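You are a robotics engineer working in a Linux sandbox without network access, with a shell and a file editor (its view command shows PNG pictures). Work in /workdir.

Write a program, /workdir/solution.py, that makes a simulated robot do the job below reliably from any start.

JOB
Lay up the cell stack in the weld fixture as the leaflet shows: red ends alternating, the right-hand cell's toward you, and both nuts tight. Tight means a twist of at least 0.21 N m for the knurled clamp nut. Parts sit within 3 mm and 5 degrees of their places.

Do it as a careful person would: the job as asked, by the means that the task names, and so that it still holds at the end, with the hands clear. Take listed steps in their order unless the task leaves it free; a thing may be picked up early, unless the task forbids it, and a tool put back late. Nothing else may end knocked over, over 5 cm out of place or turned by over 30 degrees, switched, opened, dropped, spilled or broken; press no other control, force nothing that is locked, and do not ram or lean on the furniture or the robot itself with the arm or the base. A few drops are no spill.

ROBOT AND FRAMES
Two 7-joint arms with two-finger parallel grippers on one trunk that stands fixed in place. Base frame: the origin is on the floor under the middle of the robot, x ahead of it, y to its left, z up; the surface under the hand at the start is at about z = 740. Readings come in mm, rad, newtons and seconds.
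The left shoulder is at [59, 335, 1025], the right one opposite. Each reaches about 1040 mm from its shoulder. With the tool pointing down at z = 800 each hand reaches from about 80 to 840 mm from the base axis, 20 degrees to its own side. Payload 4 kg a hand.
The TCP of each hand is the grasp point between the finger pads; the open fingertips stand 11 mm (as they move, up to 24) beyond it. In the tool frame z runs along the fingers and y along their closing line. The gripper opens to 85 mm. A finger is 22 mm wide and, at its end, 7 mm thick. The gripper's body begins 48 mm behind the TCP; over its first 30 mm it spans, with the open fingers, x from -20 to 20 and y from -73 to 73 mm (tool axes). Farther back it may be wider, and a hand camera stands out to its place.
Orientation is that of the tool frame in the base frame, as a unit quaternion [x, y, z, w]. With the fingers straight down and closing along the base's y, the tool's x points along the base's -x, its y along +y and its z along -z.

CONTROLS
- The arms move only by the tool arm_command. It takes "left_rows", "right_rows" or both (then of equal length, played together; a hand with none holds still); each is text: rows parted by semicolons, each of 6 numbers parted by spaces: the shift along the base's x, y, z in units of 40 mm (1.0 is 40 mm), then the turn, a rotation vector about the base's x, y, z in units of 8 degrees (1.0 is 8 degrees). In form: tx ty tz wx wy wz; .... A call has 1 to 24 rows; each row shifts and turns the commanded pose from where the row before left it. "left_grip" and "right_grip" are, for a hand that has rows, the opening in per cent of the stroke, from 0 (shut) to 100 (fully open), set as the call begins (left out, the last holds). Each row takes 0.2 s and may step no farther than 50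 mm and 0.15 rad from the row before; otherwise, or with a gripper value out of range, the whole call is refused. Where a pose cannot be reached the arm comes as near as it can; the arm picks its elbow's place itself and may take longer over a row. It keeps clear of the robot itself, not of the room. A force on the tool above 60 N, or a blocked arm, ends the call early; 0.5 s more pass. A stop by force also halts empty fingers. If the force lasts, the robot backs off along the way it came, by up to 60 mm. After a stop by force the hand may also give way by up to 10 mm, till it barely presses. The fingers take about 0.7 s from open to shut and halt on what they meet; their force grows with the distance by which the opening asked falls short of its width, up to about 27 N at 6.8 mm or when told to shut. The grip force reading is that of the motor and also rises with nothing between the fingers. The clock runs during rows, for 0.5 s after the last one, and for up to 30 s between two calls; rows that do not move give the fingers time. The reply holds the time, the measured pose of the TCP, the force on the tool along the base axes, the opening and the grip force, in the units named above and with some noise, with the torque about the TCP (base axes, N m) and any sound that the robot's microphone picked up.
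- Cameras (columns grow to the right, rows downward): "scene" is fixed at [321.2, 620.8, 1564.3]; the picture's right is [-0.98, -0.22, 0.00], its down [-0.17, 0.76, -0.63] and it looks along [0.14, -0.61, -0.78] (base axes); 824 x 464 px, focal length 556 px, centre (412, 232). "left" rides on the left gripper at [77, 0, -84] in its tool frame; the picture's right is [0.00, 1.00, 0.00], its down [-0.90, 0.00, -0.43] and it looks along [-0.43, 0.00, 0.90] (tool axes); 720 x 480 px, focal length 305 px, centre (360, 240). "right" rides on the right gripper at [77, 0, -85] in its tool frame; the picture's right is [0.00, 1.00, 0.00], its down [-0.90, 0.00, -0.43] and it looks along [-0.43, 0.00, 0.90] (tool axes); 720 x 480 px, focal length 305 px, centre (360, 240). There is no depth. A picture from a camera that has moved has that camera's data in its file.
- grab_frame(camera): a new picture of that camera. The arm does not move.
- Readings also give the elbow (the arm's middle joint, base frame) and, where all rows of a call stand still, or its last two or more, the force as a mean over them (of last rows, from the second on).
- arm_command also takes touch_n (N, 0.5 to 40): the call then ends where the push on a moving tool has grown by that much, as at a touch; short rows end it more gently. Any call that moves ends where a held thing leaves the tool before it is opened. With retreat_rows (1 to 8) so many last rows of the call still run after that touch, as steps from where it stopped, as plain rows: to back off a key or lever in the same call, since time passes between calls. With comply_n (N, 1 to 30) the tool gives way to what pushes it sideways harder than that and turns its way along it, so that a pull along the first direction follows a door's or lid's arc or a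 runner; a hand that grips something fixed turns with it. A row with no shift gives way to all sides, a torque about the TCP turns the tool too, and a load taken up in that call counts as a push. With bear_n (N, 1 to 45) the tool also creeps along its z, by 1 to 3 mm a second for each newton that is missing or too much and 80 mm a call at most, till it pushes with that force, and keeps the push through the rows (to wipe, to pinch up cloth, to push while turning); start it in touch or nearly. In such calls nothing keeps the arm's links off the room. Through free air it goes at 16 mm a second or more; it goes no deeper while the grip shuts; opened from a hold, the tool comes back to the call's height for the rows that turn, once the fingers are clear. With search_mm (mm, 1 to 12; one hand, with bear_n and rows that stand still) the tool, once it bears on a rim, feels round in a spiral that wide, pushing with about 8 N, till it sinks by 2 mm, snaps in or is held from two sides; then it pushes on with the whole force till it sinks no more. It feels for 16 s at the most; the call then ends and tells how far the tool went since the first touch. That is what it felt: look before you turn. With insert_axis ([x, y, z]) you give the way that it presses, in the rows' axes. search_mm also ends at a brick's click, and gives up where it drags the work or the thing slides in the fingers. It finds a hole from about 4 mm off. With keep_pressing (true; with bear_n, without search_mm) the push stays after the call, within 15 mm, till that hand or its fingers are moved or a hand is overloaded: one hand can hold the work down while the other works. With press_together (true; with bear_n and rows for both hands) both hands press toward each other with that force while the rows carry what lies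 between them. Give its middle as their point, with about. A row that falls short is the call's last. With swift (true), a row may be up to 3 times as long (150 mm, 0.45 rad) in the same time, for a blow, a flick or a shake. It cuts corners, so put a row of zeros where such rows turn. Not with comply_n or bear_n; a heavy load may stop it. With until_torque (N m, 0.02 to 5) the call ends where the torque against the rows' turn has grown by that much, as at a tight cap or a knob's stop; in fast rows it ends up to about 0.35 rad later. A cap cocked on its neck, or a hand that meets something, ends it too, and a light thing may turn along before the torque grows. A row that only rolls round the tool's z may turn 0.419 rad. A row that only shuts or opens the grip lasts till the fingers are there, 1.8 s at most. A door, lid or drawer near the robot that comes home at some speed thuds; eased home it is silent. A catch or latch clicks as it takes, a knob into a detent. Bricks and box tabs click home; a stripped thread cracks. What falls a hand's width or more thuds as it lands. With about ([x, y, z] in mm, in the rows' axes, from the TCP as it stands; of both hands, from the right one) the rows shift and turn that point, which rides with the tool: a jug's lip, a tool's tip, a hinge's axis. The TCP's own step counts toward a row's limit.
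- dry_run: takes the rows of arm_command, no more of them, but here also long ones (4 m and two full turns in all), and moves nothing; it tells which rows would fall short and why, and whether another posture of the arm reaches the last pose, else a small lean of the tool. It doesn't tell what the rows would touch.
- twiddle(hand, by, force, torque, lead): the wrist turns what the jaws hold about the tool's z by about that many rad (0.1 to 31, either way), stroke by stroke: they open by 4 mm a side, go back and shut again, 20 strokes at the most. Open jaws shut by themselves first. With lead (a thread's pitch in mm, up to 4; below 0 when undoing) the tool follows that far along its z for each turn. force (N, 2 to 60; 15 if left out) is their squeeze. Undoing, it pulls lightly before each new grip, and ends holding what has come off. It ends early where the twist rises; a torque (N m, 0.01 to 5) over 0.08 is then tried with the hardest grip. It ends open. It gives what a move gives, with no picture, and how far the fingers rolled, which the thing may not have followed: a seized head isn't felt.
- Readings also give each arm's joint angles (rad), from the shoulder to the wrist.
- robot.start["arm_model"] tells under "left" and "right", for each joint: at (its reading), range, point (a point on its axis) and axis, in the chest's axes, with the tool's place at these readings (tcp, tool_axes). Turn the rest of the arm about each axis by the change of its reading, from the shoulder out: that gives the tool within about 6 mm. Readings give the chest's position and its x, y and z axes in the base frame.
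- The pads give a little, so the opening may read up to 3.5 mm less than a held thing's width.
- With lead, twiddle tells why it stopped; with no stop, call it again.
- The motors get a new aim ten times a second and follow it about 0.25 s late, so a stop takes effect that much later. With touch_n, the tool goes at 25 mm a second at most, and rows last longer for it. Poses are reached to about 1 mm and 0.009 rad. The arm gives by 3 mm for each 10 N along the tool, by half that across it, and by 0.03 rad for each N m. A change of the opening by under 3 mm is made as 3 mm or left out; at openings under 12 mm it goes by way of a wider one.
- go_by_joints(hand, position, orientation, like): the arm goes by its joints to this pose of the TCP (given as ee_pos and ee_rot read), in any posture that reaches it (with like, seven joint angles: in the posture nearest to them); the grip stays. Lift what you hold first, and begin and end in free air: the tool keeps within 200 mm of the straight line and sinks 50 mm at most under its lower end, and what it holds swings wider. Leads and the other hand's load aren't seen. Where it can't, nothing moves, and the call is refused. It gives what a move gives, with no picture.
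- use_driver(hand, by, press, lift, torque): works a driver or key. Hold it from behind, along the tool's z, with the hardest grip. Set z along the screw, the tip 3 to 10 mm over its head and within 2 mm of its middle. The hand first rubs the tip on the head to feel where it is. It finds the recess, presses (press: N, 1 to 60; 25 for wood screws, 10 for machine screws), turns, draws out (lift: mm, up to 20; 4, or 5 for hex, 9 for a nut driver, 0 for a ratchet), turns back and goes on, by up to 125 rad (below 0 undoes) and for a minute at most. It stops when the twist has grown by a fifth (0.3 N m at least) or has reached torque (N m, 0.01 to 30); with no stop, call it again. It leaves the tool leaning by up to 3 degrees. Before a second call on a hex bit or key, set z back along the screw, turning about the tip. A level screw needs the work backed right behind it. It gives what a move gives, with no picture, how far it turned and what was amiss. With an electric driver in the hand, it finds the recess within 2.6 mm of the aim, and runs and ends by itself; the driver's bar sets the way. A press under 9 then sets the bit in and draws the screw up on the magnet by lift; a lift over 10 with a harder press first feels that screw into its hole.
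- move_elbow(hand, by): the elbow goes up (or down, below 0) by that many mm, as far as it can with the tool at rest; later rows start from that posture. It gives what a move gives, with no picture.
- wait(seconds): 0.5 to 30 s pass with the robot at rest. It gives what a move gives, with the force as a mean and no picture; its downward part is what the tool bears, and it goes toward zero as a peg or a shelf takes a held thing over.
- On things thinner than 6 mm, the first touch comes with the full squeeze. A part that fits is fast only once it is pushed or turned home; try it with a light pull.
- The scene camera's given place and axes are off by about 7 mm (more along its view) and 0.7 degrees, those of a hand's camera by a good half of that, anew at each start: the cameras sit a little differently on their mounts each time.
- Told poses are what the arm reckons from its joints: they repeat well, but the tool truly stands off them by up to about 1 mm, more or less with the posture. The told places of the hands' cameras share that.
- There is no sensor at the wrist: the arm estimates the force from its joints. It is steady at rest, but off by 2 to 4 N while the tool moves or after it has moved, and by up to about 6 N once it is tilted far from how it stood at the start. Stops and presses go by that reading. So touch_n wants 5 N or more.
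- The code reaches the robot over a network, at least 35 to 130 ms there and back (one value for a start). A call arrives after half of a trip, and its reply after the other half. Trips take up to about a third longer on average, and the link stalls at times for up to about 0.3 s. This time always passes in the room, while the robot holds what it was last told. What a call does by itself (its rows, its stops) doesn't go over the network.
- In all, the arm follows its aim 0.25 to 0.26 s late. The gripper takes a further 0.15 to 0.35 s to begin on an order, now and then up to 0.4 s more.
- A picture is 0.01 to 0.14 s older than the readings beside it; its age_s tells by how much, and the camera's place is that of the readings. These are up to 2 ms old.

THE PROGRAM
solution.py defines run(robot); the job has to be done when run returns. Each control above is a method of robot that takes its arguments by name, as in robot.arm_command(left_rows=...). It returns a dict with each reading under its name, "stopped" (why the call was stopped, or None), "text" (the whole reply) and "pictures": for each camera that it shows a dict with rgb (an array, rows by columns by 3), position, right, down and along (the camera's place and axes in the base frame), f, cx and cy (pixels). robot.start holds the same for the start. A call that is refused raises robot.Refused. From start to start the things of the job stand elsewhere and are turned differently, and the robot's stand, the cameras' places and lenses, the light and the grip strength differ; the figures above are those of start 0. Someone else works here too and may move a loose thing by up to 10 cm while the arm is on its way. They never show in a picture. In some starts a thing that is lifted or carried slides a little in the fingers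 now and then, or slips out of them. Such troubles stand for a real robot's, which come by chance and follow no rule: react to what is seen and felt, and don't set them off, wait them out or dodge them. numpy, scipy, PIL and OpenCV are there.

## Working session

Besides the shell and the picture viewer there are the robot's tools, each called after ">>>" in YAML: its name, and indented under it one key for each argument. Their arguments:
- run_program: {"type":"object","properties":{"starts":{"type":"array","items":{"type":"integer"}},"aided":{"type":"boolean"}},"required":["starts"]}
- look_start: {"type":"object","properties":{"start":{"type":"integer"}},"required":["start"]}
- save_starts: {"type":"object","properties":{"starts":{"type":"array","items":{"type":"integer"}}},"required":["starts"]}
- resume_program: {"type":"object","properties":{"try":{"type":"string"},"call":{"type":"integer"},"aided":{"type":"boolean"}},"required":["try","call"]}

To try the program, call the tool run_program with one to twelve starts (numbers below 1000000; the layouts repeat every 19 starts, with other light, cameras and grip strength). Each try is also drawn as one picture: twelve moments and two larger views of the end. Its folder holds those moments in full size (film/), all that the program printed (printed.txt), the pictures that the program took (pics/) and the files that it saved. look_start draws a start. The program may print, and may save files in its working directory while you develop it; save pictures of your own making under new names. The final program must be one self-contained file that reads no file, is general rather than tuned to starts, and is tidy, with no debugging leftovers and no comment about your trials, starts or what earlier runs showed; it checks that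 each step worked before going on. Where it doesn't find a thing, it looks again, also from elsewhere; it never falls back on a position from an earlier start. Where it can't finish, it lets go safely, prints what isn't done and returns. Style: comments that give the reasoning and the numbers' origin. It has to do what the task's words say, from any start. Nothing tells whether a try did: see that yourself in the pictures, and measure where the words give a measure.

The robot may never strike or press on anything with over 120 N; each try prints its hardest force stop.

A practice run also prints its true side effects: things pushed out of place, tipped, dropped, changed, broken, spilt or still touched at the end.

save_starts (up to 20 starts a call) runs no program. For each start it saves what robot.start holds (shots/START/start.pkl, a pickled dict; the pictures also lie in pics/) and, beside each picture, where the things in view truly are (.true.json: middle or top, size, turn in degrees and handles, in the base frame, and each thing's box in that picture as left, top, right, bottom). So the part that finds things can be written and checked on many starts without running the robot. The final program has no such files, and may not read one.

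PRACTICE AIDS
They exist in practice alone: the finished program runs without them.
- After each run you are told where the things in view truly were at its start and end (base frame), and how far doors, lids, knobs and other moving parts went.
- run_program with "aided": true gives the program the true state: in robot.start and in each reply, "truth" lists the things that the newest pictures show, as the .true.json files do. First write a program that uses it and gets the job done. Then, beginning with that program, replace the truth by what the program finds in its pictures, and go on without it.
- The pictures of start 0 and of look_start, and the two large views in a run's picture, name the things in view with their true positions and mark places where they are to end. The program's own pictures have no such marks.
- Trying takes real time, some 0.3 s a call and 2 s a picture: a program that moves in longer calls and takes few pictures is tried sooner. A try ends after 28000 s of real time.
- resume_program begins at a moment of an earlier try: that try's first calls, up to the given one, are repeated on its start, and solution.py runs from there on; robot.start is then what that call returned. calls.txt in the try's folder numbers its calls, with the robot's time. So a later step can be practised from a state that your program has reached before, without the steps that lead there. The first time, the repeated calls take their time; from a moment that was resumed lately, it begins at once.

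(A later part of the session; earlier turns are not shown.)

```bash
cd /workdir; ls; wc -l dev/p*.py; ls dev
```

```text
bak
dev
pics
runs
shots
solution.py
start0
v
   71 dev/p10_core.py
  199 dev/p20_shape.py
  209 dev/p30_kinds.py
  140 dev/p40_view.py
  182 dev/p50_hand.py
  207 dev/p60_bench.py
  210 dev/p70_plan.py
  368 dev/p80_job.py
   48 dev/p90_dbg.py
 1634 total
base.py
build.py
dimfit.py
dims.py
e1.py
e2.py
e3.py
e4.py
e5.py
ed.py
lib.py
mkresume.py
mont.py
old_p20.txt
p10_core.py
p20_shape.py
p30_kinds.py
p40_view.py
p50_hand.py
p60_bench.py
p70_plan.py
p80_job.py
p90_dbg.py
replay.py
resume_extra.py
t1.py
t10.py
t11.py
t12.py
t13.py
t14.py
t15.py
t2.py
t20.py
t21.py
t22.py
t23.py
t24.py
t25.py
t26.py
t3.py
t4.py
t5.py
t6.py
t7.py
t8.py
t9.py
tape.py
v0.py
v1.py
```

```bash
cd /workdir/dev; cat p10_core.py p20_shape.py p30_kinds.py
```

```text
import contextlib
import copy
import itertools
import math

import cv2
import numpy as np
from scipy.spatial.transform import Rotation

X, Y, Z = np.eye(3)


# ---------------------------------------------------------------- poses (4 x 4, mm)

def pose(at=(0, 0, 0), yaw=0.0, pitch=0.0, roll=0.0):
    """A pose from a place and angles in degrees about z, then the new y, then the new x."""
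    T = np.eye(4)
    T[:3, :3] = Rotation.from_euler('ZYX', [yaw, pitch, roll], degrees=True).as_matrix()
    T[:3, 3] = at
    return T


def nudge(six):
    """A small pose from a shift (mm) and a rotation vector (degrees)."""
    T = np.eye(4)
    T[:3, :3] = cv2.Rodrigues(np.radians(np.array(six[3:6], float)))[0]
    T[:3, 3] = six[:3]
    return T


def inv(T):
    out = np.eye(4)
    out[:3, :3] = T[:3, :3].T
    out[:3, 3] = -T[:3, :3].T @ T[:3, 3]
    return out


def carry(T, points):
    return np.asarray(points, float) @ T[:3, :3].T + T[:3, 3]


def shifted(T, by):
    """The pose moved along the base axes."""
    out = T.copy()
    out[:3, 3] += by
    return out


def turn_of(T):
    """The rotation vector of a pose, in degrees."""
    return Rotation.from_matrix(T[:3, :3]).as_rotvec(degrees=True)


def yaw_of(T):
    return math.degrees(math.atan2(-T[0, 1], T[1, 1]))


def tilt_of(T):
    return math.degrees(math.acos(np.clip(T[2, 2], -1, 1)))


def wrap(angle, period=360.0):
    return (angle + period / 2) % period - period / 2


def norm(v):
    return float(np.linalg.norm(v))


def unit(v):
    return np.asarray(v, float) / norm(v)


# ---------------------------------------------------------------- shapes and edge fitting

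class Shape:
    """The edges of a thing that show in pictures, and the solids that hide things behind it."""

    def __init__(self, step=3.0):
        self.step = step
        self.bevel = 0.2                    # how far (mm) an edge may seem to be off, as it is rounded
        self.rows = np.zeros((0, 4, 3))     # point, tangent, normals of the two faces
        self.lines = np.zeros(0, int)       # the number of the edge that each row is on
        self.boxes = []                     # (low corner, high corner)
        self.rods = []                      # upright: (x, y, radius, z0, z1, outline shows)

    def _add(self, points, tangents, face_a, face_b):
        parts = np.broadcast_arrays(points, tangents, face_a, face_b)
        self.lines = np.r_[self.lines, np.full(len(points), len(self.rows))]
        self.rows = np.concatenate([self.rows, np.stack(parts, 1)])

    def edge(self, a, b, face_a, face_b):
        a, b = np.array(a, float), np.array(b, float)
        count = max(3, round(norm(b - a) / self.step))
        along = (np.arange(count)[:, None] + 1) / (count + 1)
        self._add(a + along * (b - a), unit(b - a), face_a, face_b)

    def frame(self, x, y, z, half_x, half_y):
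        """The outline of a level rectangle that is seen from above."""
        for s in (-1, 1):
            self.edge((x - half_x, y + s * half_y, z), (x + half_x, y + s * half_y, z), Z, Z)
            self.edge((x + s * half_x, y - half_y, z), (x + s * half_x, y + half_y, z), Z, Z)

    def ring(self, x, y, z, radius):
        a = np.linspace(0, 2 * np.pi, max(12, round(6.3 * radius / self.step)), endpoint=False)
        out = np.stack([np.cos(a), np.sin(a), 0 * a], 1)
        for arc in np.array_split(out, 4):
            self._add(np.array([x, y, z]) + radius * arc, np.cross(Z, arc), Z, Z)

    def solid(self, low, high):
        self.boxes.append((np.minimum(low, high).astype(float), np.maximum(low, high).astype(float)))

    def block(self, low, high):
        """A solid box with its twelve edges."""
        self.solid(low, high)
        ends, axes = np.array(self.boxes[-1]), np.eye(3)
        for i, j, k in ((0, 1, 2), (1, 2, 0), (2, 0, 1)):
            for sj, sk in itertools.product((0, 1), repeat=2):
                a, b = ends.copy()
                a[j] = b[j] = ends[sj, j]
                a[k] = b[k] = ends[sk, k]
                self.edge(a, b, axes[j] * (2 * sj - 1), axes[k] * (2 * sk - 1))

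    def rod(self, x, y, radius, z0, z1, outline=True):
        self.rods.append((x, y, radius, z0, z1, outline))

    def facing(self, eye):
        """Points, tangents and numbers of the edges that face an eye, all in the shape's frame."""
        points, tangents, face_a, face_b = self.rows.transpose(1, 0, 2)
        to_eye = eye - points
        keep = ((to_eye * face_a).sum(1) > 0) | ((to_eye * face_b).sum(1) > 0)
        points, tangents, lines = [points[keep]], [tangents[keep]], [self.lines[keep]]
        for x, y, radius, z0, z1, outline in self.rods:
            far = math.hypot(eye[0] - x, eye[1] - y)
            if outline and far > 2 * radius:
                z = np.arange(z0 + 2, z1 - 1, self.step)
                for side in (-1, 1):
                    a = math.atan2(eye[1] - y, eye[0] - x) + side * math.acos(radius / far)
                    points.append(np.c_[x + radius * math.cos(a) + 0 * z, y + radius * math.sin(a) + 0 * z, z])
                    tangents.append(np.tile(Z, (len(z), 1)))
                    lines.append(np.full(len(z), len(self.rows) + len(lines)))
        return np.concatenate(points), np.concatenate(tangents), np.concatenate(lines)

    def hides(self, eye, points, grow):
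        """Which points lie behind the solids (grown by so many mm), seen from the eye."""
        ray = points - eye
        ray = np.where(np.abs(ray) < 1e-9, 1e-9, ray)
        end = 1 - (1.0 + 2 * max(grow, 0)) / np.linalg.norm(ray, axis=1)
        hidden = np.zeros(len(points), bool)
        for low, high in self.boxes:
            a, b = (low - grow - eye) / ray, (high + grow - eye) / ray
            hidden |= np.maximum(np.minimum(a, b).max(1), 0) < np.minimum(np.maximum(a, b).min(1), end)
        for x, y, radius, z0, z1, _ in self.rods:
            off, flat = eye[:2] - (x, y), (ray[:, :2] ** 2).sum(1)
            mid = -(ray[:, :2] @ off) / flat
            half = np.sqrt(np.maximum(mid ** 2 - (off @ off - (radius + grow) ** 2) / flat, 0))
            a, b = (z0 - grow - eye[2]) / ray[:, 2], (z1 + grow - eye[2]) / ray[:, 2]
            hidden |= (np.maximum(np.maximum(mid - half, np.minimum(a, b)), 0)
                       < np.minimum(np.minimum(mid + half, np.maximum(a, b)), end))
        return hidden


def solids(placed):
    """The solids of some (shape, pose) pairs as boxes: middles, axes (as rows), half sizes."""
    boxes = [(T, np.array(low), np.array(high)) for shape, T in placed for low, high in shape.boxes
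             + [((x - r, y - r, z0), (x + r, y + r, z1)) for x, y, r, z0, z1, _ in shape.rods]]
    return (np.array([carry(T, (low + high) / 2) for T, low, high in boxes]),
            np.array([T[:3, :3].T for T, _, _ in boxes]),
            np.array([(high - low) / 2 for _, low, high in boxes]))


def moved(boxes, T):
    return carry(T, boxes[0]), boxes[1] @ T[:3, :3].T, boxes[2]


def bounds(boxes):
    """The low and high corners of the upright box round each of the boxes."""
    half = (np.abs(boxes[1]) * boxes[2][..., None]).sum(1)
    return boxes[0] - half, boxes[0] + half


def gap(a, b, enough=40.0):
    """The least distance between two sets of boxes (below 0: they overlap), by the 15 axes
    along which a pair of boxes can be apart. It may come out short, never long."""
    (low_a, high_a), (low_b, high_b) = bounds(a), bounds(b)
    i, j = np.nonzero(np.maximum(low_a[:, None] - high_b, low_b - high_a[:, None]).max(2) < enough)
    across = np.cross(a[1][i, :, None], b[1][j, None]).reshape(-1, 9, 3)
    axes = np.concatenate([a[1][i], b[1][j], across / (np.linalg.norm(across, axis=2, keepdims=True) + 1e-9)], 1)
    apart = np.abs(axes @ (b[0][j] - a[0][i])[..., None])[..., 0]
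    for boxes, k in ((a, i), (b, j)):
        apart -= (np.abs(axes @ boxes[1][k].transpose(0, 2, 1)) * boxes[2][k, None]).sum(2)
    return apart.max(1).min(initial=enough)


class Edges:
    """The edges in one picture that may belong to a shape: the three strongest steps of
    colour on a short line across each of its visible edge points."""

    def __init__(self, view, shape, T, reach, others=()):
        eye = view.camera[:3, 3]
        local_eye = carry(inv(T), eye)
        points, tangents, lines = shape.facing(local_eye)
        world = carry(T, points)
        keep = view.shows(world, 3) & ~shape.hides(local_eye, points, -0.3)
        for other, where in others:
            back = inv(where)
            keep[keep] = ~other.hides(carry(back, eye), carry(back, world[keep]), 0.8)
        world, self.points = world[keep], points[keep]
        # The points of one edge share an error: 0.3 px of blur, and that of its bevel.
        shared = 0.3 ** 2 + (shape.bevel * view.f / np.linalg.norm(world - eye, axis=1)) ** 2
        self.weights = 1 / (0.7 ** 2 + shared * np.bincount(lines[keep])[lines[keep]])
        start = view.project(world)
        along = view.project(world + 0.5 * tangents[keep] @ T[:3, :3].T) - start
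        along /= np.maximum(np.linalg.norm(along, axis=1, keepdims=True), 1e-9)
        self.normals = along[:, ::-1] * (1, -1)
        self.found = self.strength = np.zeros((0, 3))
        if not len(start):
            return
        # Half-pixel steps across the edge, averaged over 3 px along it against the grain.
        across = np.arange(-reach - 1.5, reach + 1.6, 0.5)
        line = start[:, None] + across[:, None] * self.normals[:, None]
        profile = sum(view.sample(line + s * along[:, None]) for s in (-1.2, 0, 1.2)) / 3
        slope = np.linalg.norm(profile[:, 2:] - profile[:, :-2], axis=2)
        left, mid, right = slope[:, :-2], slope[:, 1:-1], slope[:, 2:]
        peaks = np.where((mid >= left) & (mid > right), mid, 0)
        place = across[2:-2] + 0.25 * (left - right) / np.minimum(left - 2 * mid + right, -1e-6)
        best = np.argsort(-peaks, axis=1)[:, :3]
        peaks = np.take_along_axis(peaks, best, 1)
        # A sharpened picture rings beside each edge, so weak steps next to strong ones count little.
        self.strength = peaks ** 2 / (peaks ** 2 + 8 ** 2 + (0.4 * peaks[:, :1]) ** 2)
        self.found = np.take_along_axis(place, best, 1) + (start * self.normals).sum(1)[:, None]

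    def across(self, view, T):
        return (view.project(carry(T, self.points)) * self.normals).sum(1)

    def met(self, view, T):
        """How well each edge point lies on a step in the picture, from 0 to 1."""
        miss = self.found - self.across(view, T)[:, None]
        return (self.strength * np.exp(-0.5 * (miss / 0.8) ** 2)).max(1, initial=0)


def fit(scene, spread, reaches, start=None):
    """Finds the numbers x for which scene(x), a list of (view, shape, pose, what may hide it),
    lies on the pictures' edges. spread tells how far each number may be from 0, and reaches how
    many pixels are searched in each round. Gives x and, for each entry, how well each of its
    visible edge points is met (0 to 1)."""
    spread = np.array(spread, float)
    x = np.zeros(len(spread)) if start is None else np.array(start, float)
    for reach in reaches:
        edges = [Edges(view, shape, T, reach, others) for view, shape, T, others in scene(x)]

        def across(numbers):
            return np.concatenate([e.across(view, T) for e, (view, _, T, _) in zip(edges, scene(numbers))])

        found = np.concatenate([e.found for e in edges])
        strength = np.concatenate([e.strength for e in edges])
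        weights = np.concatenate([e.weights for e in edges])
        base = across(x)
        slopes = np.stack([(across(x + d) - base) / 0.01 for d in 0.01 * np.eye(len(x))], 1)
        step = np.zeros(len(x))
        # Each point is drawn to the steps near it; "near" narrows as the fit closes in.
        for width in np.geomspace(0.6 * reach, max(0.6, 0.2 * reach), 8):
            miss = found - (base + slopes @ step)[:, None]
            like = strength * np.exp(-0.5 * (miss / width) ** 2)
            share = like / (like.sum(1, keepdims=True) + 0.15)
            weight, pull = share.sum(1) * weights, (share * miss).sum(1) * weights
            step += np.linalg.solve(slopes.T @ (slopes * weight[:, None]) + np.diag(spread ** -2),
                                    slopes.T @ pull - (x + step) / spread ** 2)
        x = x + step
    return x, [e.met(view, T) for e, (view, _, T, _) in zip(edges, scene(x))]


# ---------------------------------------------------------------- the things of the job
# Sizes in mm, measured by fitting these shapes to close pictures. Each thing's frame is under
# the middle of its foot; in the finished stack its axes are the fixture's (x away from the
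# robot, y to the left), or those turned by half a turn.

class Kind(Shape):
    """A sort of thing: its shape, and the patches of colour by which it is first spotted."""

    def __init__(self, name, count, height, period, step):
        super().__init__(step)
        self.name, self.count, self.height = name, count, height
        self.period = period        # the turn (degrees) after which it looks the same; 0: round
        self.mass = 0.0             # kg, where it matters
        self.patches = []           # (colour, points); the search starts from the very first point

    def paint(self, colour, xs, ys, z):
        self.patches.append((colour, np.array([(x, y, z) for x in xs for y in ys], float)))

    def paint_ring(self, colour, half_x, half_y, z):
        a = np.radians(np.arange(15, 360, 30))
        self.patches.append((colour, np.c_[half_x * np.cos(a), half_y * np.sin(a), z + 0 * a]))


PITCH = 30.33           # of the cells and the separators' slots
PLATE_Y = 63.4          # the pressure plates' slots
STUD_Y = 96.0
TERMINAL_X = 55.0
FLOOR, COMB_TOP, STUD_TOP = 14.0, 62.0, 128.0


def make_fixture():
    kind = Kind('weld fixture', 1, STUD_TOP, 180, 3.0)
    kind.frame(0, 0, 12.2, 96.9, 116.9)
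    kind.solid((-96.9, -116.9, 0), (96.9, 116.9, 12.2))
    for a in (-1, 1):
        # The combs' walls are upright to 58.3; above that their teeth are chamfered.
        kind.solid((a * 74.8, -80, 0), (a * 92, 80, 58.3))
        kind.solid((a * 77.3, -78, 58.3), (a * 89.5, 78, COMB_TOP))
        kind.edge((a * 92, -80, 58.3), (a * 92, 80, 58.3), a * X, a * X)
        kind.edge((a * 92, -80, FLOOR), (a * 92, 80, FLOOR), a * X, a * X)
        for b in (-1, 1):
            kind.ring(a * 86, b * 106, 14.35, 3.7)
            kind.edge((a * 74.8, b * 80, 58.3), (a * 92, b * 80, 58.3), Z, b * Y)
            kind.edge((a * 92, b * 80, FLOOR), (a * 92, b * 80, 58.3), a * X, b * Y)
            for tooth in ((2, PITCH - 2), (PITCH + 2, 59), (68, 80)):
                for z in (FLOOR, 58.3):
                    kind.edge(*[(a * 74.8, b * y, z) for y in tooth], -a * X, -a * X)
                for y in tooth:
                    kind.edge((a * 74.8, b * y, FLOOR), (a * 74.8, b * y, 58.3), -a * X, -a * X)
        kind.rod(0, a * STUD_Y, 7, FLOOR, 104)
        kind.rod(0, a * STUD_Y, 4, 104, STUD_TOP)
        kind.ring(0, a * STUD_Y, 104, 7)
        kind.ring(0, a * STUD_Y, STUD_TOP, 3.3)
    for a in (-1, 1):
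        kind.paint('cream', (a * 84,), (15, -15, 45, -45, 74, -74), COMB_TOP)
        kind.paint('slate', (-75, -55, -35, 35, 55, 75), (a * 109,), FLOOR)
        kind.paint('no slate', (-70, -45, 45, 70), (a * 124,), FLOOR)
    kind.paint('slate', (-30, 0, 30), (-50, 0, 50), FLOOR)
    return kind


def make_leaflet():
    """An A3 tent card, 424 wide, that leans back by 30 degrees from its foot line."""
    kind = Kind('leaflet', 1, 260, 360, 6.0)
    for z in range(0, 260, 20):
        kind.solid((0.577 * z, -215, z), (200, 215, z + 20))
    return kind


def make_sheet(name, count, thickness, height, colour):
    kind = Kind(name, count, height, 180, 2.0)
    kind.bevel = 0.5
    kind.block((-80, -thickness / 2, 0), (80, thickness / 2, height))
    # Only the top edge spans the whole length when it is seen from above.
    for a in (-1, 1):
        kind.paint(colour, (a * 73, a * 77), (0,), height)
        kind.paint('no ' + colour, (a * 85, a * 90), (0,), height)
    kind.paint(colour, np.arange(-60, 61, 20), (0,), height)
    return kind


def make_cell():
    """Its x points to the red end."""
    kind = Kind('cell', 4, 91, 360, 2.0)
    kind.mass = 0.72
    kind.block((-73.8, -13, 0), (73.8, 13, 91))
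    kind.frame(0, 0, 91.6, 10.2, 5.1)                   # the vent
    for a, colour in ((1, 'red'), (-1, 'dark')):
        kind.frame(a * TERMINAL_X, 0, 94.2, 10, 8.6)
        kind.solid((a * 45, -8.6, 91), (a * 65, 8.6, 94.2))
        kind.edge((a * 24.15, -12, 91), (a * 24.15, 12, 91), Z, Z)
        kind.paint(colour, (a * 28, a * 40.5, a * 69.5), (-8, 8), 91)
        kind.paint('pale', (a * 51, a * 59), (-4, 4), 94.2)
    kind.paint('pale', (-19, -8, 8, 19), (-8, 0, 8), 91)
    return kind


def make_carrier():
    kind = Kind('busbar carrier', 1, 25, 360, 2.5)
    kind.solid((-74, -66, 0), (74, 66, 8))
    kind.solid((-14.7, -110, 0), (14.7, 110, 8))
    kind.solid((-11, -50, 8), (11, 50, 22.7))
    kind.solid((-9.1, -50, 22.7), (9.1, 50, 24.6))
    kind.frame(0, 0, 24.6, 9.1, 50)
    kind.frame(-30.5, -46.2, 8, 8.7, 12.15)             # the red label
    kind.frame(-TERMINAL_X, 0, 8, 13.15, 27.15)
    kind.paint('red', (-36, -25), (-54.5, -38), 8)
    kind.paint('dark', (-4, 4), (-40, -15, 15, 40), 25)
    kind.paint('dark', (-28, 32), (-25, 0, 25), 8)
    for a in (-1, 1):
        kind.edge((a * 74, -66, 8), (a * 74, 66, 8), Z, Z)
        kind.edge((-14.7, a * 110, 8), (14.7, a * 110, 8), Z, Z)
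        kind.ring(0, a * STUD_Y, 8, 4.55)
        for b in (-1, 1):
            kind.edge((b * 14.7, a * 66, 8), (b * 74, a * 66, 8), Z, Z)
            kind.edge((b * 14.7, a * 66, 8), (b * 14.7, a * 110, 8), Z, Z)
        kind.frame(TERMINAL_X, a * PITCH, 8, 13.15, 27.15)
        kind.frame(-TERMINAL_X, a * 1.5 * PITCH, 8, 13.15, 11.7)
        kind.paint('dark', (-10, 10), (a * 78, a * 104), 8)
        kind.paint('bench', (a * TERMINAL_X,), (-45, -15, 15, 45), 4)
    return kind


def make_nut():
    kind = Kind('clamp nut', 2, 15.5, 0, 1.5)
    kind.ring(0, 0, 15, 14.65)
    kind.ring(0, 0, 15, 4.4)
    kind.rod(0, 0, 14.5, 0, 15)
    kind.paint_ring('brass', 10, 10, 15)
    kind.paint_ring('no brass', 25, 25, 10)
    kind.paint_ring('bench', 27, 27, 8)
    return kind


def make_lug(name, colour):
    kind = Kind(name, 1, 22.2, 180, 1.2)
    kind.frame(0, 0, 2, 12, 10.5)
    kind.solid((-12, -10.5, 0), (12, 10.5, 2))
    kind.rod(0, 0, 7.75, 2, 20.3)
    kind.ring(0, 0, 20.3, 7.75)
    kind.ring(0, 0, 22.2, 4)
    kind.paint_ring(colour, 6.2, 6.2, 19)
    kind.paint('metal', (0,), (0,), 22.2)
    kind.paint('metal', (-9.5, 9.5), (-8, 8), 2)
    kind.paint_ring('bench', 24, 24, 6)
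    return kind


def make_bridge():
    kind = Kind('bridge busbar', 3, 20, 180, 1.5)
    kind.frame(0, 0, 2.5, 12, 26)
    kind.solid((-12, -26, 0), (12, 26, 2.4))
    kind.block((-12, -7.9, 2.5), (12, 7.9, 17.8))
    kind.paint('orange', (0, -8, 8), (0, -4, 4), 19)
    for a in (-1, 1):
        kind.paint('metal', (-8, 0, 8), (a * 17, a * 23), 2.5)
    kind.paint_ring('bench', 24, 38, 5)
    return kind


FIXTURE, LEAFLET = make_fixture(), make_leaflet()
SEPARATOR = make_sheet('separator', 3, 3, 80, 'yellow')
PLATE = make_sheet('pressure plate', 2, 7.6, 83.5, 'pale')
CELL, CARRIER, NUT, BRIDGE = make_cell(), make_carrier(), make_nut(), make_bridge()
RED_LUG, BLACK_LUG = make_lug('red pole lug', 'red'), make_lug('black pole lug', 'dark')
SHEETS, LUGS, BUSBARS = (SEPARATOR, PLATE), (RED_LUG, BLACK_LUG), (BRIDGE, RED_LUG, BLACK_LUG)
PARTS = (CELL, CARRIER, SEPARATOR, PLATE, BRIDGE, NUT, RED_LUG, BLACK_LUG)      # large ones first


def fingertip(width):
    """How far the fingertips stand beyond the TCP: the fingers swing on links 57 mm long."""
    return math.sqrt(57.15 ** 2 - (36.6 - (85 - width) / 2) ** 2) - 32.9


def make_fingers(width):
    """The fingers and their links at an opening, in the tool frame."""
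    shape, tip, half = Shape(2.0), fingertip(width), width / 2
    shape.solid((-20, -40, -90), (20, 40, -52))
    for a in (-1, 1):
        for half_x, y0, y1, z0, z1 in ((11, half, half + 7.5, tip - 7, tip),
                                       (11, half, half + 12, tip - 41, tip - 7),
                                       (13.5, half, half + 21, tip - 46, tip - 41),
                                       (13.5, half, half + 31, tip - 62, tip - 46),
                                       (18, half / 2, 62 + width / 7, -100, tip - 58)):
            shape.solid((-half_x, a * y0, z0), (half_x, a * y1, z1))
    return shape


def make_gripper(width):
    """The fingers with the gripper's body, the camera and the wrist."""
    shape = make_fingers(width)
    shape.solid((-55, -45, -130), (45, 45, -80))
    shape.solid((60, -25, -125), (102, 25, -80))
    shape.solid((-55, -55, -310), (88, 55, -125))
    return shape


def make_open_pads():
    """The edges of the open fingers that show their place to the hand's own camera."""
    shape = Shape(1.0)
    for a in (-1, 1):
        shape.edge((-11, a * 42.55, -24), (-11, a * 42.55, 8), -a * Y, -a * Y)
        shape.edge((-8, a * 42.55, 11), (8, a * 42.55, 11), -a * Y, -a * Y)
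        shape.edge((11, a * 43.9, -26.5), (11, a * 48.8, -26.5), X, X)
        for y in (43.9, 48.8):
            shape.edge((11, a * y, -26.5), (11, a * y, 7), X, X)
    return shape
```

```bash
cd /workdir/dev; cat p40_view.py p50_hand.py
```

```text
# ---------------------------------------------------------------- pictures

BENCH_Z = 740.0

# The hand camera in the tool frame, as the task gives it.
MOUNT = pose((76.85, 0, -84.55), pitch=-25.48) @ pose(yaw=90)

# Ranges of log(red / green), log(blue / green) and log(brightest / 128), taken from samples
# of each material in pictures whose light is evened out on the green bench mat.
COLOURS = {'bench': ((-0.45, -0.12), (-0.33, -0.04), (-0.8, 0.5)),
           'slate': ((-0.55, -0.05), (0.0, 0.45), (-0.8, 0.8)),
           'cream': ((-0.06, 0.2), (-0.3, 0.08), (0.05, 9)),
           'pale': ((-0.12, 0.18), (-0.2, 0.18), (-0.2, 9)),
           'dark': ((-0.15, 0.25), (-0.2, 0.28), (-9, 0.0)),
           'red': ((0.35, 9), (-0.2, 9), (-9, 9)),
           'orange': ((0.28, 9), (-9, -0.3), (-9, 9)),
           'yellow': ((-0.1, 0.32), (-9, -0.25), (-9, 9)),
           'brass': ((-0.08, 0.28), (-1.3, 0.0), (-0.4, 9)),
           'metal': ((-0.06, 0.85), (-1.3, 0.0), (-0.4, 9))}


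class View:
    """One picture of a hand's camera."""

    def __init__(self, picture, width, errors):
        self.f = picture['f']
        self.centre = np.array([picture['cx'], picture['cy']]) - 0.5
        self.told = pose(picture['position'])
        axes = np.transpose([picture['right'], picture['down'], picture['along']])
        self.told[:3, :3] = Rotation.from_matrix(axes).as_matrix()
        self.correct(errors)
        self.image = cv2.GaussianBlur(np.asarray(picture['rgb'], np.float32), (0, 0), 0.7)
        self.size = np.array(self.image.shape[1::-1])
        self.maps = {}
        # The mat is the only green thing; scaling it to one value takes out exposure and cast.
        some = self.image[::4, ::4].reshape(-1, 3)
        mat = some[(some[:, 1] > 1.12 * some[:, 0]) & (some[:, 1] > 1.03 * some[:, 2]) & (some[:, 1] > 40)]
        if len(mat) > 200:
            self.image *= np.float32((100, 128, 108) / np.median(mat, 0))
        self.open = np.ones(self.image.shape[:2], np.uint8)
        for low, high in make_fingers(width).boxes:
            corners = self.project(carry(self.tool, list(itertools.product(*zip(low - 1, high + 1)))))
            cv2.fillConvexPoly(self.open, cv2.convexHull(np.round(corners).astype(np.int32)), 0)

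    def correct(self, errors):
        """Takes in what the told figures are off by: the camera on its mount (6 numbers), the
        fingers (3) and the whole arm (3)."""
        told = shifted(self.told, errors[9:12])
        self.camera, self.tool = told @ nudge(errors[:6]), told @ inv(MOUNT) @ pose(errors[6:9])
        self.back = inv(self.camera)

    def project(self, points):
        seen = carry(self.back, points)
        return self.centre + self.f * seen[..., :2] / np.maximum(seen[..., 2:], 1)

    def on_plane(self, pixels, z):
        """Where the rays through these pixels meet a level plane."""
        rays = np.c_[(pixels - self.centre) / self.f, np.ones(len(pixels))] @ self.camera[:3, :3].T
        return self.camera[:3, 3] + rays * (z - self.camera[2, 3]) / np.minimum(rays[:, 2:], -1e-3)

    def read(self, image, pixels, margin=0):
        """An image's values at these pixels, 0 outside of it."""
        inside = ((pixels >= margin) & (pixels <= self.size - 1 - margin)).all(-1)
        index = (np.where(inside[..., None], pixels, 0) + 0.5).astype(np.int32)
        return image[index[..., 1], index[..., 0]] * inside

    def shows(self, points, margin=0):
        """Which points are in the picture and not behind the fingers."""
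        return self.read(self.open, self.project(points), margin) > 0

    def looks_down_on(self, points, degrees):
        """Which points are seen at no more than this angle from straight above."""
        ray = self.camera[:3, 3] - points
        return ray[..., 2] > np.linalg.norm(ray, axis=-1) * math.cos(math.radians(degrees))

    def sample(self, pixels):
        pixels = pixels.astype(np.float32)
        return cv2.remap(self.image, pixels[..., 0], pixels[..., 1], cv2.INTER_CUBIC,
                         borderMode=cv2.BORDER_REPLICATE)

    def colour(self, name):
        """How well each pixel fits a colour, from 0 to 1; 'no red' is the opposite of 'red'."""
        if not self.maps:
            red, green, blue = cv2.split(np.log(self.image + 4))
            tones = (red - green, blue - green, np.maximum(np.maximum(red, green), blue) - math.log(132))
            for key, ranges in COLOURS.items():
                inside = [np.minimum(tone - low, high - tone) for tone, (low, high) in zip(tones, ranges)]
                self.maps[key] = np.clip(0.5 + np.minimum.reduce(inside) / 0.08, 0, 1)
        if name not in self.maps:
            self.maps[name] = 1 - self.maps[name[3:]]
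        return self.maps[name]


def colour_match(view, patches, places, turn):
    """How well the picture's colours fit a thing, turned by the pose `turn`, at each of these
    places: a product over its patches, in which one wrong patch leaves a quarter."""
    score = np.ones(len(places))
    for colour, points in patches:
        left = np.flatnonzero(score > 0.4)
        pixels = view.project(places[left, None] + points @ turn[:3, :3].T)
        shown = view.read(view.open, pixels)
        fitting = (view.read(view.colour(colour), pixels) * shown).sum(1)
        # A patch that is out of sight counts as doubtful, not as wrong.
        score[left] *= (0.004 + (fitting + 0.003) / (shown.sum(1) + 0.01)) ** 0.25
    return score


def colour_at(view, kind, T, alone=False):
    """The same at one pose; alone: whatever lies round the thing."""
    patches = [patch for patch in kind.patches if not (alone and patch[0].startswith(('no ', 'bench')))]
    return colour_match(view, patches, T[None, :3, 3], T)[0]


def guesses(view, kind, z, yaws, most):
    """The likeliest upright poses of a thing with its foot at height z, by colour alone: each
    pixel of its first colour is taken for its first point, at each of the turns."""
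    colour, anchor = kind.patches[0][0], kind.patches[0][1][0]
    radius = max(np.abs(points[:, :2]).max() for _, points in kind.patches)
    grain = 4.0 if kind.count == 1 and radius > 115 else 2.0
    rows, columns = np.nonzero(view.colour(colour) * view.open > 0.4)
    spots = view.on_plane(np.c_[columns, rows], z + anchor[2])
    spots = spots[view.looks_down_on(spots, 65 if grain > 2 else 52)]
    spots = spots[np.unique(np.round(spots[:, :2] / grain) @ (1, 1e4), return_index=True)[1]]
    places, scores = [], []
    for yaw in yaws:
        places.append(spots - carry(pose(yaw=yaw), anchor))
        scores.append(colour_match(view, kind.patches, places[-1], pose(yaw=yaw)))
    places, scores, turns = np.concatenate(places), np.concatenate(scores), np.repeat(yaws, len(spots))
    found = []
    while len(found) < most and scores.max(initial=0) > 0.45:
        best = scores.argmax()
        off, turn = np.linalg.norm(places - places[best], axis=1), wrap(turns - turns[best], kind.period or 360)
        # Colours fit over a range of poses; its middle is the best guess.
        weight = np.exp((scores - scores[best]) / 0.02) * (off < 6 * grain) * (np.abs(turn) < 40)
        weight /= weight.sum()
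        found.append((scores[best], pose(weight @ places, turns[best] + weight @ turn)))
        scores[off < 8 * grain] = 0
    return found


# ---------------------------------------------------------------- the arms

class Trouble(Exception):
    """A step did not work out as it should."""


DOWN = pose(pitch=180)
WRIST = 309.5           # from the TCP back to the middle of the wrist (arm_model)
ARM = 720.0             # shoulder to wrist is 735 with the elbow straight; the rest is kept in hand
OPEN = 85.0
CLEAR_Z = BENCH_Z + 150     # 20 mm over the studs and the finished stack


def stance(numbers):
    """A tool pose from its place, its lean (a level rotation vector) and its turn, in degrees."""
    return nudge([*numbers[:5], 0]) @ pose(yaw=numbers[5]) @ DOWN


class Hand:
    """One arm. Its aim is kept in the frame of its own camera's pictures, so that what is seen
    can be commanded directly, whatever the told poses are off by."""

    def __init__(self, robot, side):
        self.robot, self.side = robot, side
        self.sign = 1 if side == 'left' else -1
        self.shoulder = np.array([59, 335 * self.sign, 1025.0])
        # The last joint's range lies nearly all on one side of the start's turn, mirrored.
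        self.mid_yaw = 140.0 * self.sign
        self.errors = np.zeros(12)          # see View.correct
        self.told_error = np.zeros(3)
        self.far_x = math.inf               # it crosses the bench no farther out than this
        self.load = self.hold = None        # the thing it holds, and the tool's pose in that thing's frame
        self.held_width = 0.0
        self.note(robot.start)
        self.aim = self.tool

    def note(self, reply):
        self.reply = reply
        self.width = reply[self.side + '_width']
        self.force = np.array(reply[self.side + '_wrist_force'], float)

    @property
    def tool(self):
        """The measured pose of the TCP."""
        T = pose(self.reply[self.side + '_ee_pos'] + self.told_error)
        T[:3, :3] = Rotation.from_quat(self.reply[self.side + '_ee_rot']).as_matrix()
        return T

    def numbers(self, T):
        """The inverse of stance, with the turn counted within the last joint's range."""
        axis = np.cross(-Z, T[:3, 2])
        lean = axis / max(norm(axis), 1e-9) * math.degrees(math.atan2(norm(axis), -T[2, 2]))
        yaw = yaw_of(nudge([0, 0, 0, *-lean]) @ T)
        return np.array([*T[:3, 3], *lean[:2], self.mid_yaw + wrap(yaw - self.mid_yaw)])

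    def slack(self, T, mass=0.0):
        """By how many mm a tool pose is within the arm's length and, with a load of so many kg,
        within its strength: the shoulder stalls at a moment of about 3500 kg mm, toward which the
        arm's own 4.2 kg count at the wrist (three quarters) and at the TCP."""
        tool = T[:3, 3] - self.shoulder
        wrist = tool - WRIST * T[:3, 2]
        moment = 3.13 * norm(wrist[:2]) + (1.04 + mass) * norm(tool[:2])
        return min(ARM - norm(wrist), (3400 - moment) / 4.2)

    def turn_left(self, T):
        """About how many degrees the last joint is from the nearer end of its range."""
        wrist = T[:3, 3] - WRIST * T[:3, 2] - self.shoulder
        turn = self.sign * (self.numbers(T)[5] - math.degrees(math.atan2(wrist[1], wrist[0])))
        return min(turn, 335 - turn)

    def in_reach(self, T, about, mass=0.0, most=60):
        """The pose leant about a point, wrist toward the shoulder, till the arm is long enough."""
        axis = unit(np.cross(T[:3, 2], about - self.shoulder))
        for lean in range(most + 1):
            leant = nudge([*about, *axis * lean]) @ shifted(T, -about)
            if self.slack(leant, mass) >= 0:
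                break
        return leant

    def aloft(self, T):
        """The pose over T at which the fingers and their load clear all that is on the bench."""
        bulk = solids([(make_fingers(self.width), np.eye(4))] + ([(self.load.kind, inv(self.hold))] if self.load else []))
        for _ in range(3):
            T = shifted(T, max(0, CLEAR_Z - bounds(moved(bulk, T))[0][:, 2].min()) * Z)
            T = self.in_reach(T, T[:3, 3], self.load.kind.mass if self.load else 0)
        return T

    def path(self, goals, pace):
        """Poses, one for each row, from the aim through the goals. A leg starts and ends
        gently; a row is at most pace mm long, and turns by a fifth as many degrees."""
        poses = [self.aim]
        for goal in goals:
            a, b = self.numbers(poses[-1]), self.numbers(goal)
            length = max(norm(b[:3] - a[:3]), 5 * norm(b[3:] - a[3:])) / pace
            count = math.ceil(length) + (2 if length > 1.3 else 1)
            steps = np.minimum(np.minimum(np.arange(count), np.arange(count)[::-1]) + 1, 2)
            poses += [stance(a + (b - a) * share) for share in np.cumsum(steps) / steps.sum()]
        return poses

    @staticmethod
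    def rows(poses):
        return ';'.join(' '.join('%.6f' % n for n in (*(b[:3, 3] - a[:3, 3]) / 40, *turn_of(b @ inv(a)) / 8))
                        for a, b in zip(poses, poses[1:]))

    def command(self, poses, width=None, **options):
        """Plays the poses as rows. Tells whether they ran to their end."""
        if width is not None:
            options[self.side + '_grip'] = float(np.clip(100 * width / OPEN, 0, 100))
        for i in range(0, len(poses) - 1, 24):
            part = poses[i:i + 25]
            self.note(self.robot.arm_command(**{self.side + '_rows': self.rows(part)}, **options))
            self.aim = part[-1]
            if self.reply['stopped']:
                self.aim = self.tool
            if self.load and self.lost_load():
                raise Trouble('the %s slipped out of the fingers' % self.load.kind.name)
            if self.reply['stopped']:
                return False
        return True

    def lost_load(self):
        return self.width < self.held_width - 2

    def follow(self, poses, width=None):
        """Goes through free air, and checks that it got there."""
        if not self.command(poses, width):
            raise Trouble('the %s arm was stopped: %s' % (self.side, self.reply['stopped']))
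        miss = inv(self.aim) @ self.tool
        if norm(miss[:3, 3]) > 8 or norm(turn_of(miss)) > 3:
            self.aim = self.tool
            raise Trouble('the %s arm fell short of its aim' % self.side)

    def move(self, goal, pace=30.0, width=None):
        self.follow(self.path([goal], pace), width)

    def travel(self, goal, width=None):
        """Goes up, across and down to a pose; the fingers change their opening up there."""
        up, over = self.aloft(self.aim), self.aloft(goal)
        if norm(up - self.aim) > 1:
            self.move(up)
        way = [shifted(T, (self.far_x - T[0, 3]) * X) for T in (up, over) if T[0, 3] > self.far_x]
        if norm(over[:2, 3] - up[:2, 3]) < 120:
            way = []
        self.follow([self.aim] + [self.aloft(T) for T in self.path([*way, over], 33.0)[1:]], width)
        if norm(over - goal) > 1:
            self.move(goal)

    def feel(self, goal, force=7.0, pace=4.0):
        """Goes slowly toward a pose, and tells whether it touched something on the way."""
        return not self.command(self.path([goal], pace), touch_n=force)

    def grip(self, width):
        self.command([self.aim] * 2, width)

    def unwind(self):
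        """Rolls the last joint back to the middle of its range, where its turn can't be mistaken."""
        turn = self.sign * math.degrees(self.reply[self.side + '_joint angles'][6])
        self.follow([pose(self.aim[:3, 3], yaw) @ shifted(self.aim, -self.aim[:3, 3])
                     for yaw in np.linspace(0, turn, int(abs(turn) / 7) + 2)])

    def allows(self, goals):
        """Asks the robot whether its joints can follow a way through these poses."""
        poses = self.path(goals, 400.0)
        return 'fall short' not in self.robot.dry_run(**{self.side + '_rows': self.rows(poses[:25])})['text']

    def picture(self):
        view = View(self.robot.grab_frame(camera=self.side)['pictures'][self.side], self.width, self.errors)
        self.told_error = self.told_error + view.tool[:3, 3] - self.tool[:3, 3]
        self.aim = view.tool
        if self.load:
            self.load.pose = view.tool @ inv(self.hold)
        return view

    def overlooking(self, target, height, yaw, lean=0.0):
        """A pose from which the camera, so many mm above a point, has it in the open part of its
        picture, between the fingers and the near edge."""
        T = pose(yaw=yaw) @ pose(pitch=-lean) @ DOWN
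        sight = T[:3, :3] @ MOUNT[:3, :3] @ (0, -0.2, 1)
        T = shifted(T, target + sight * height / sight[2] - T[:3, :3] @ MOUNT[:3, 3])
        return self.aloft(self.in_reach(T, target))
```

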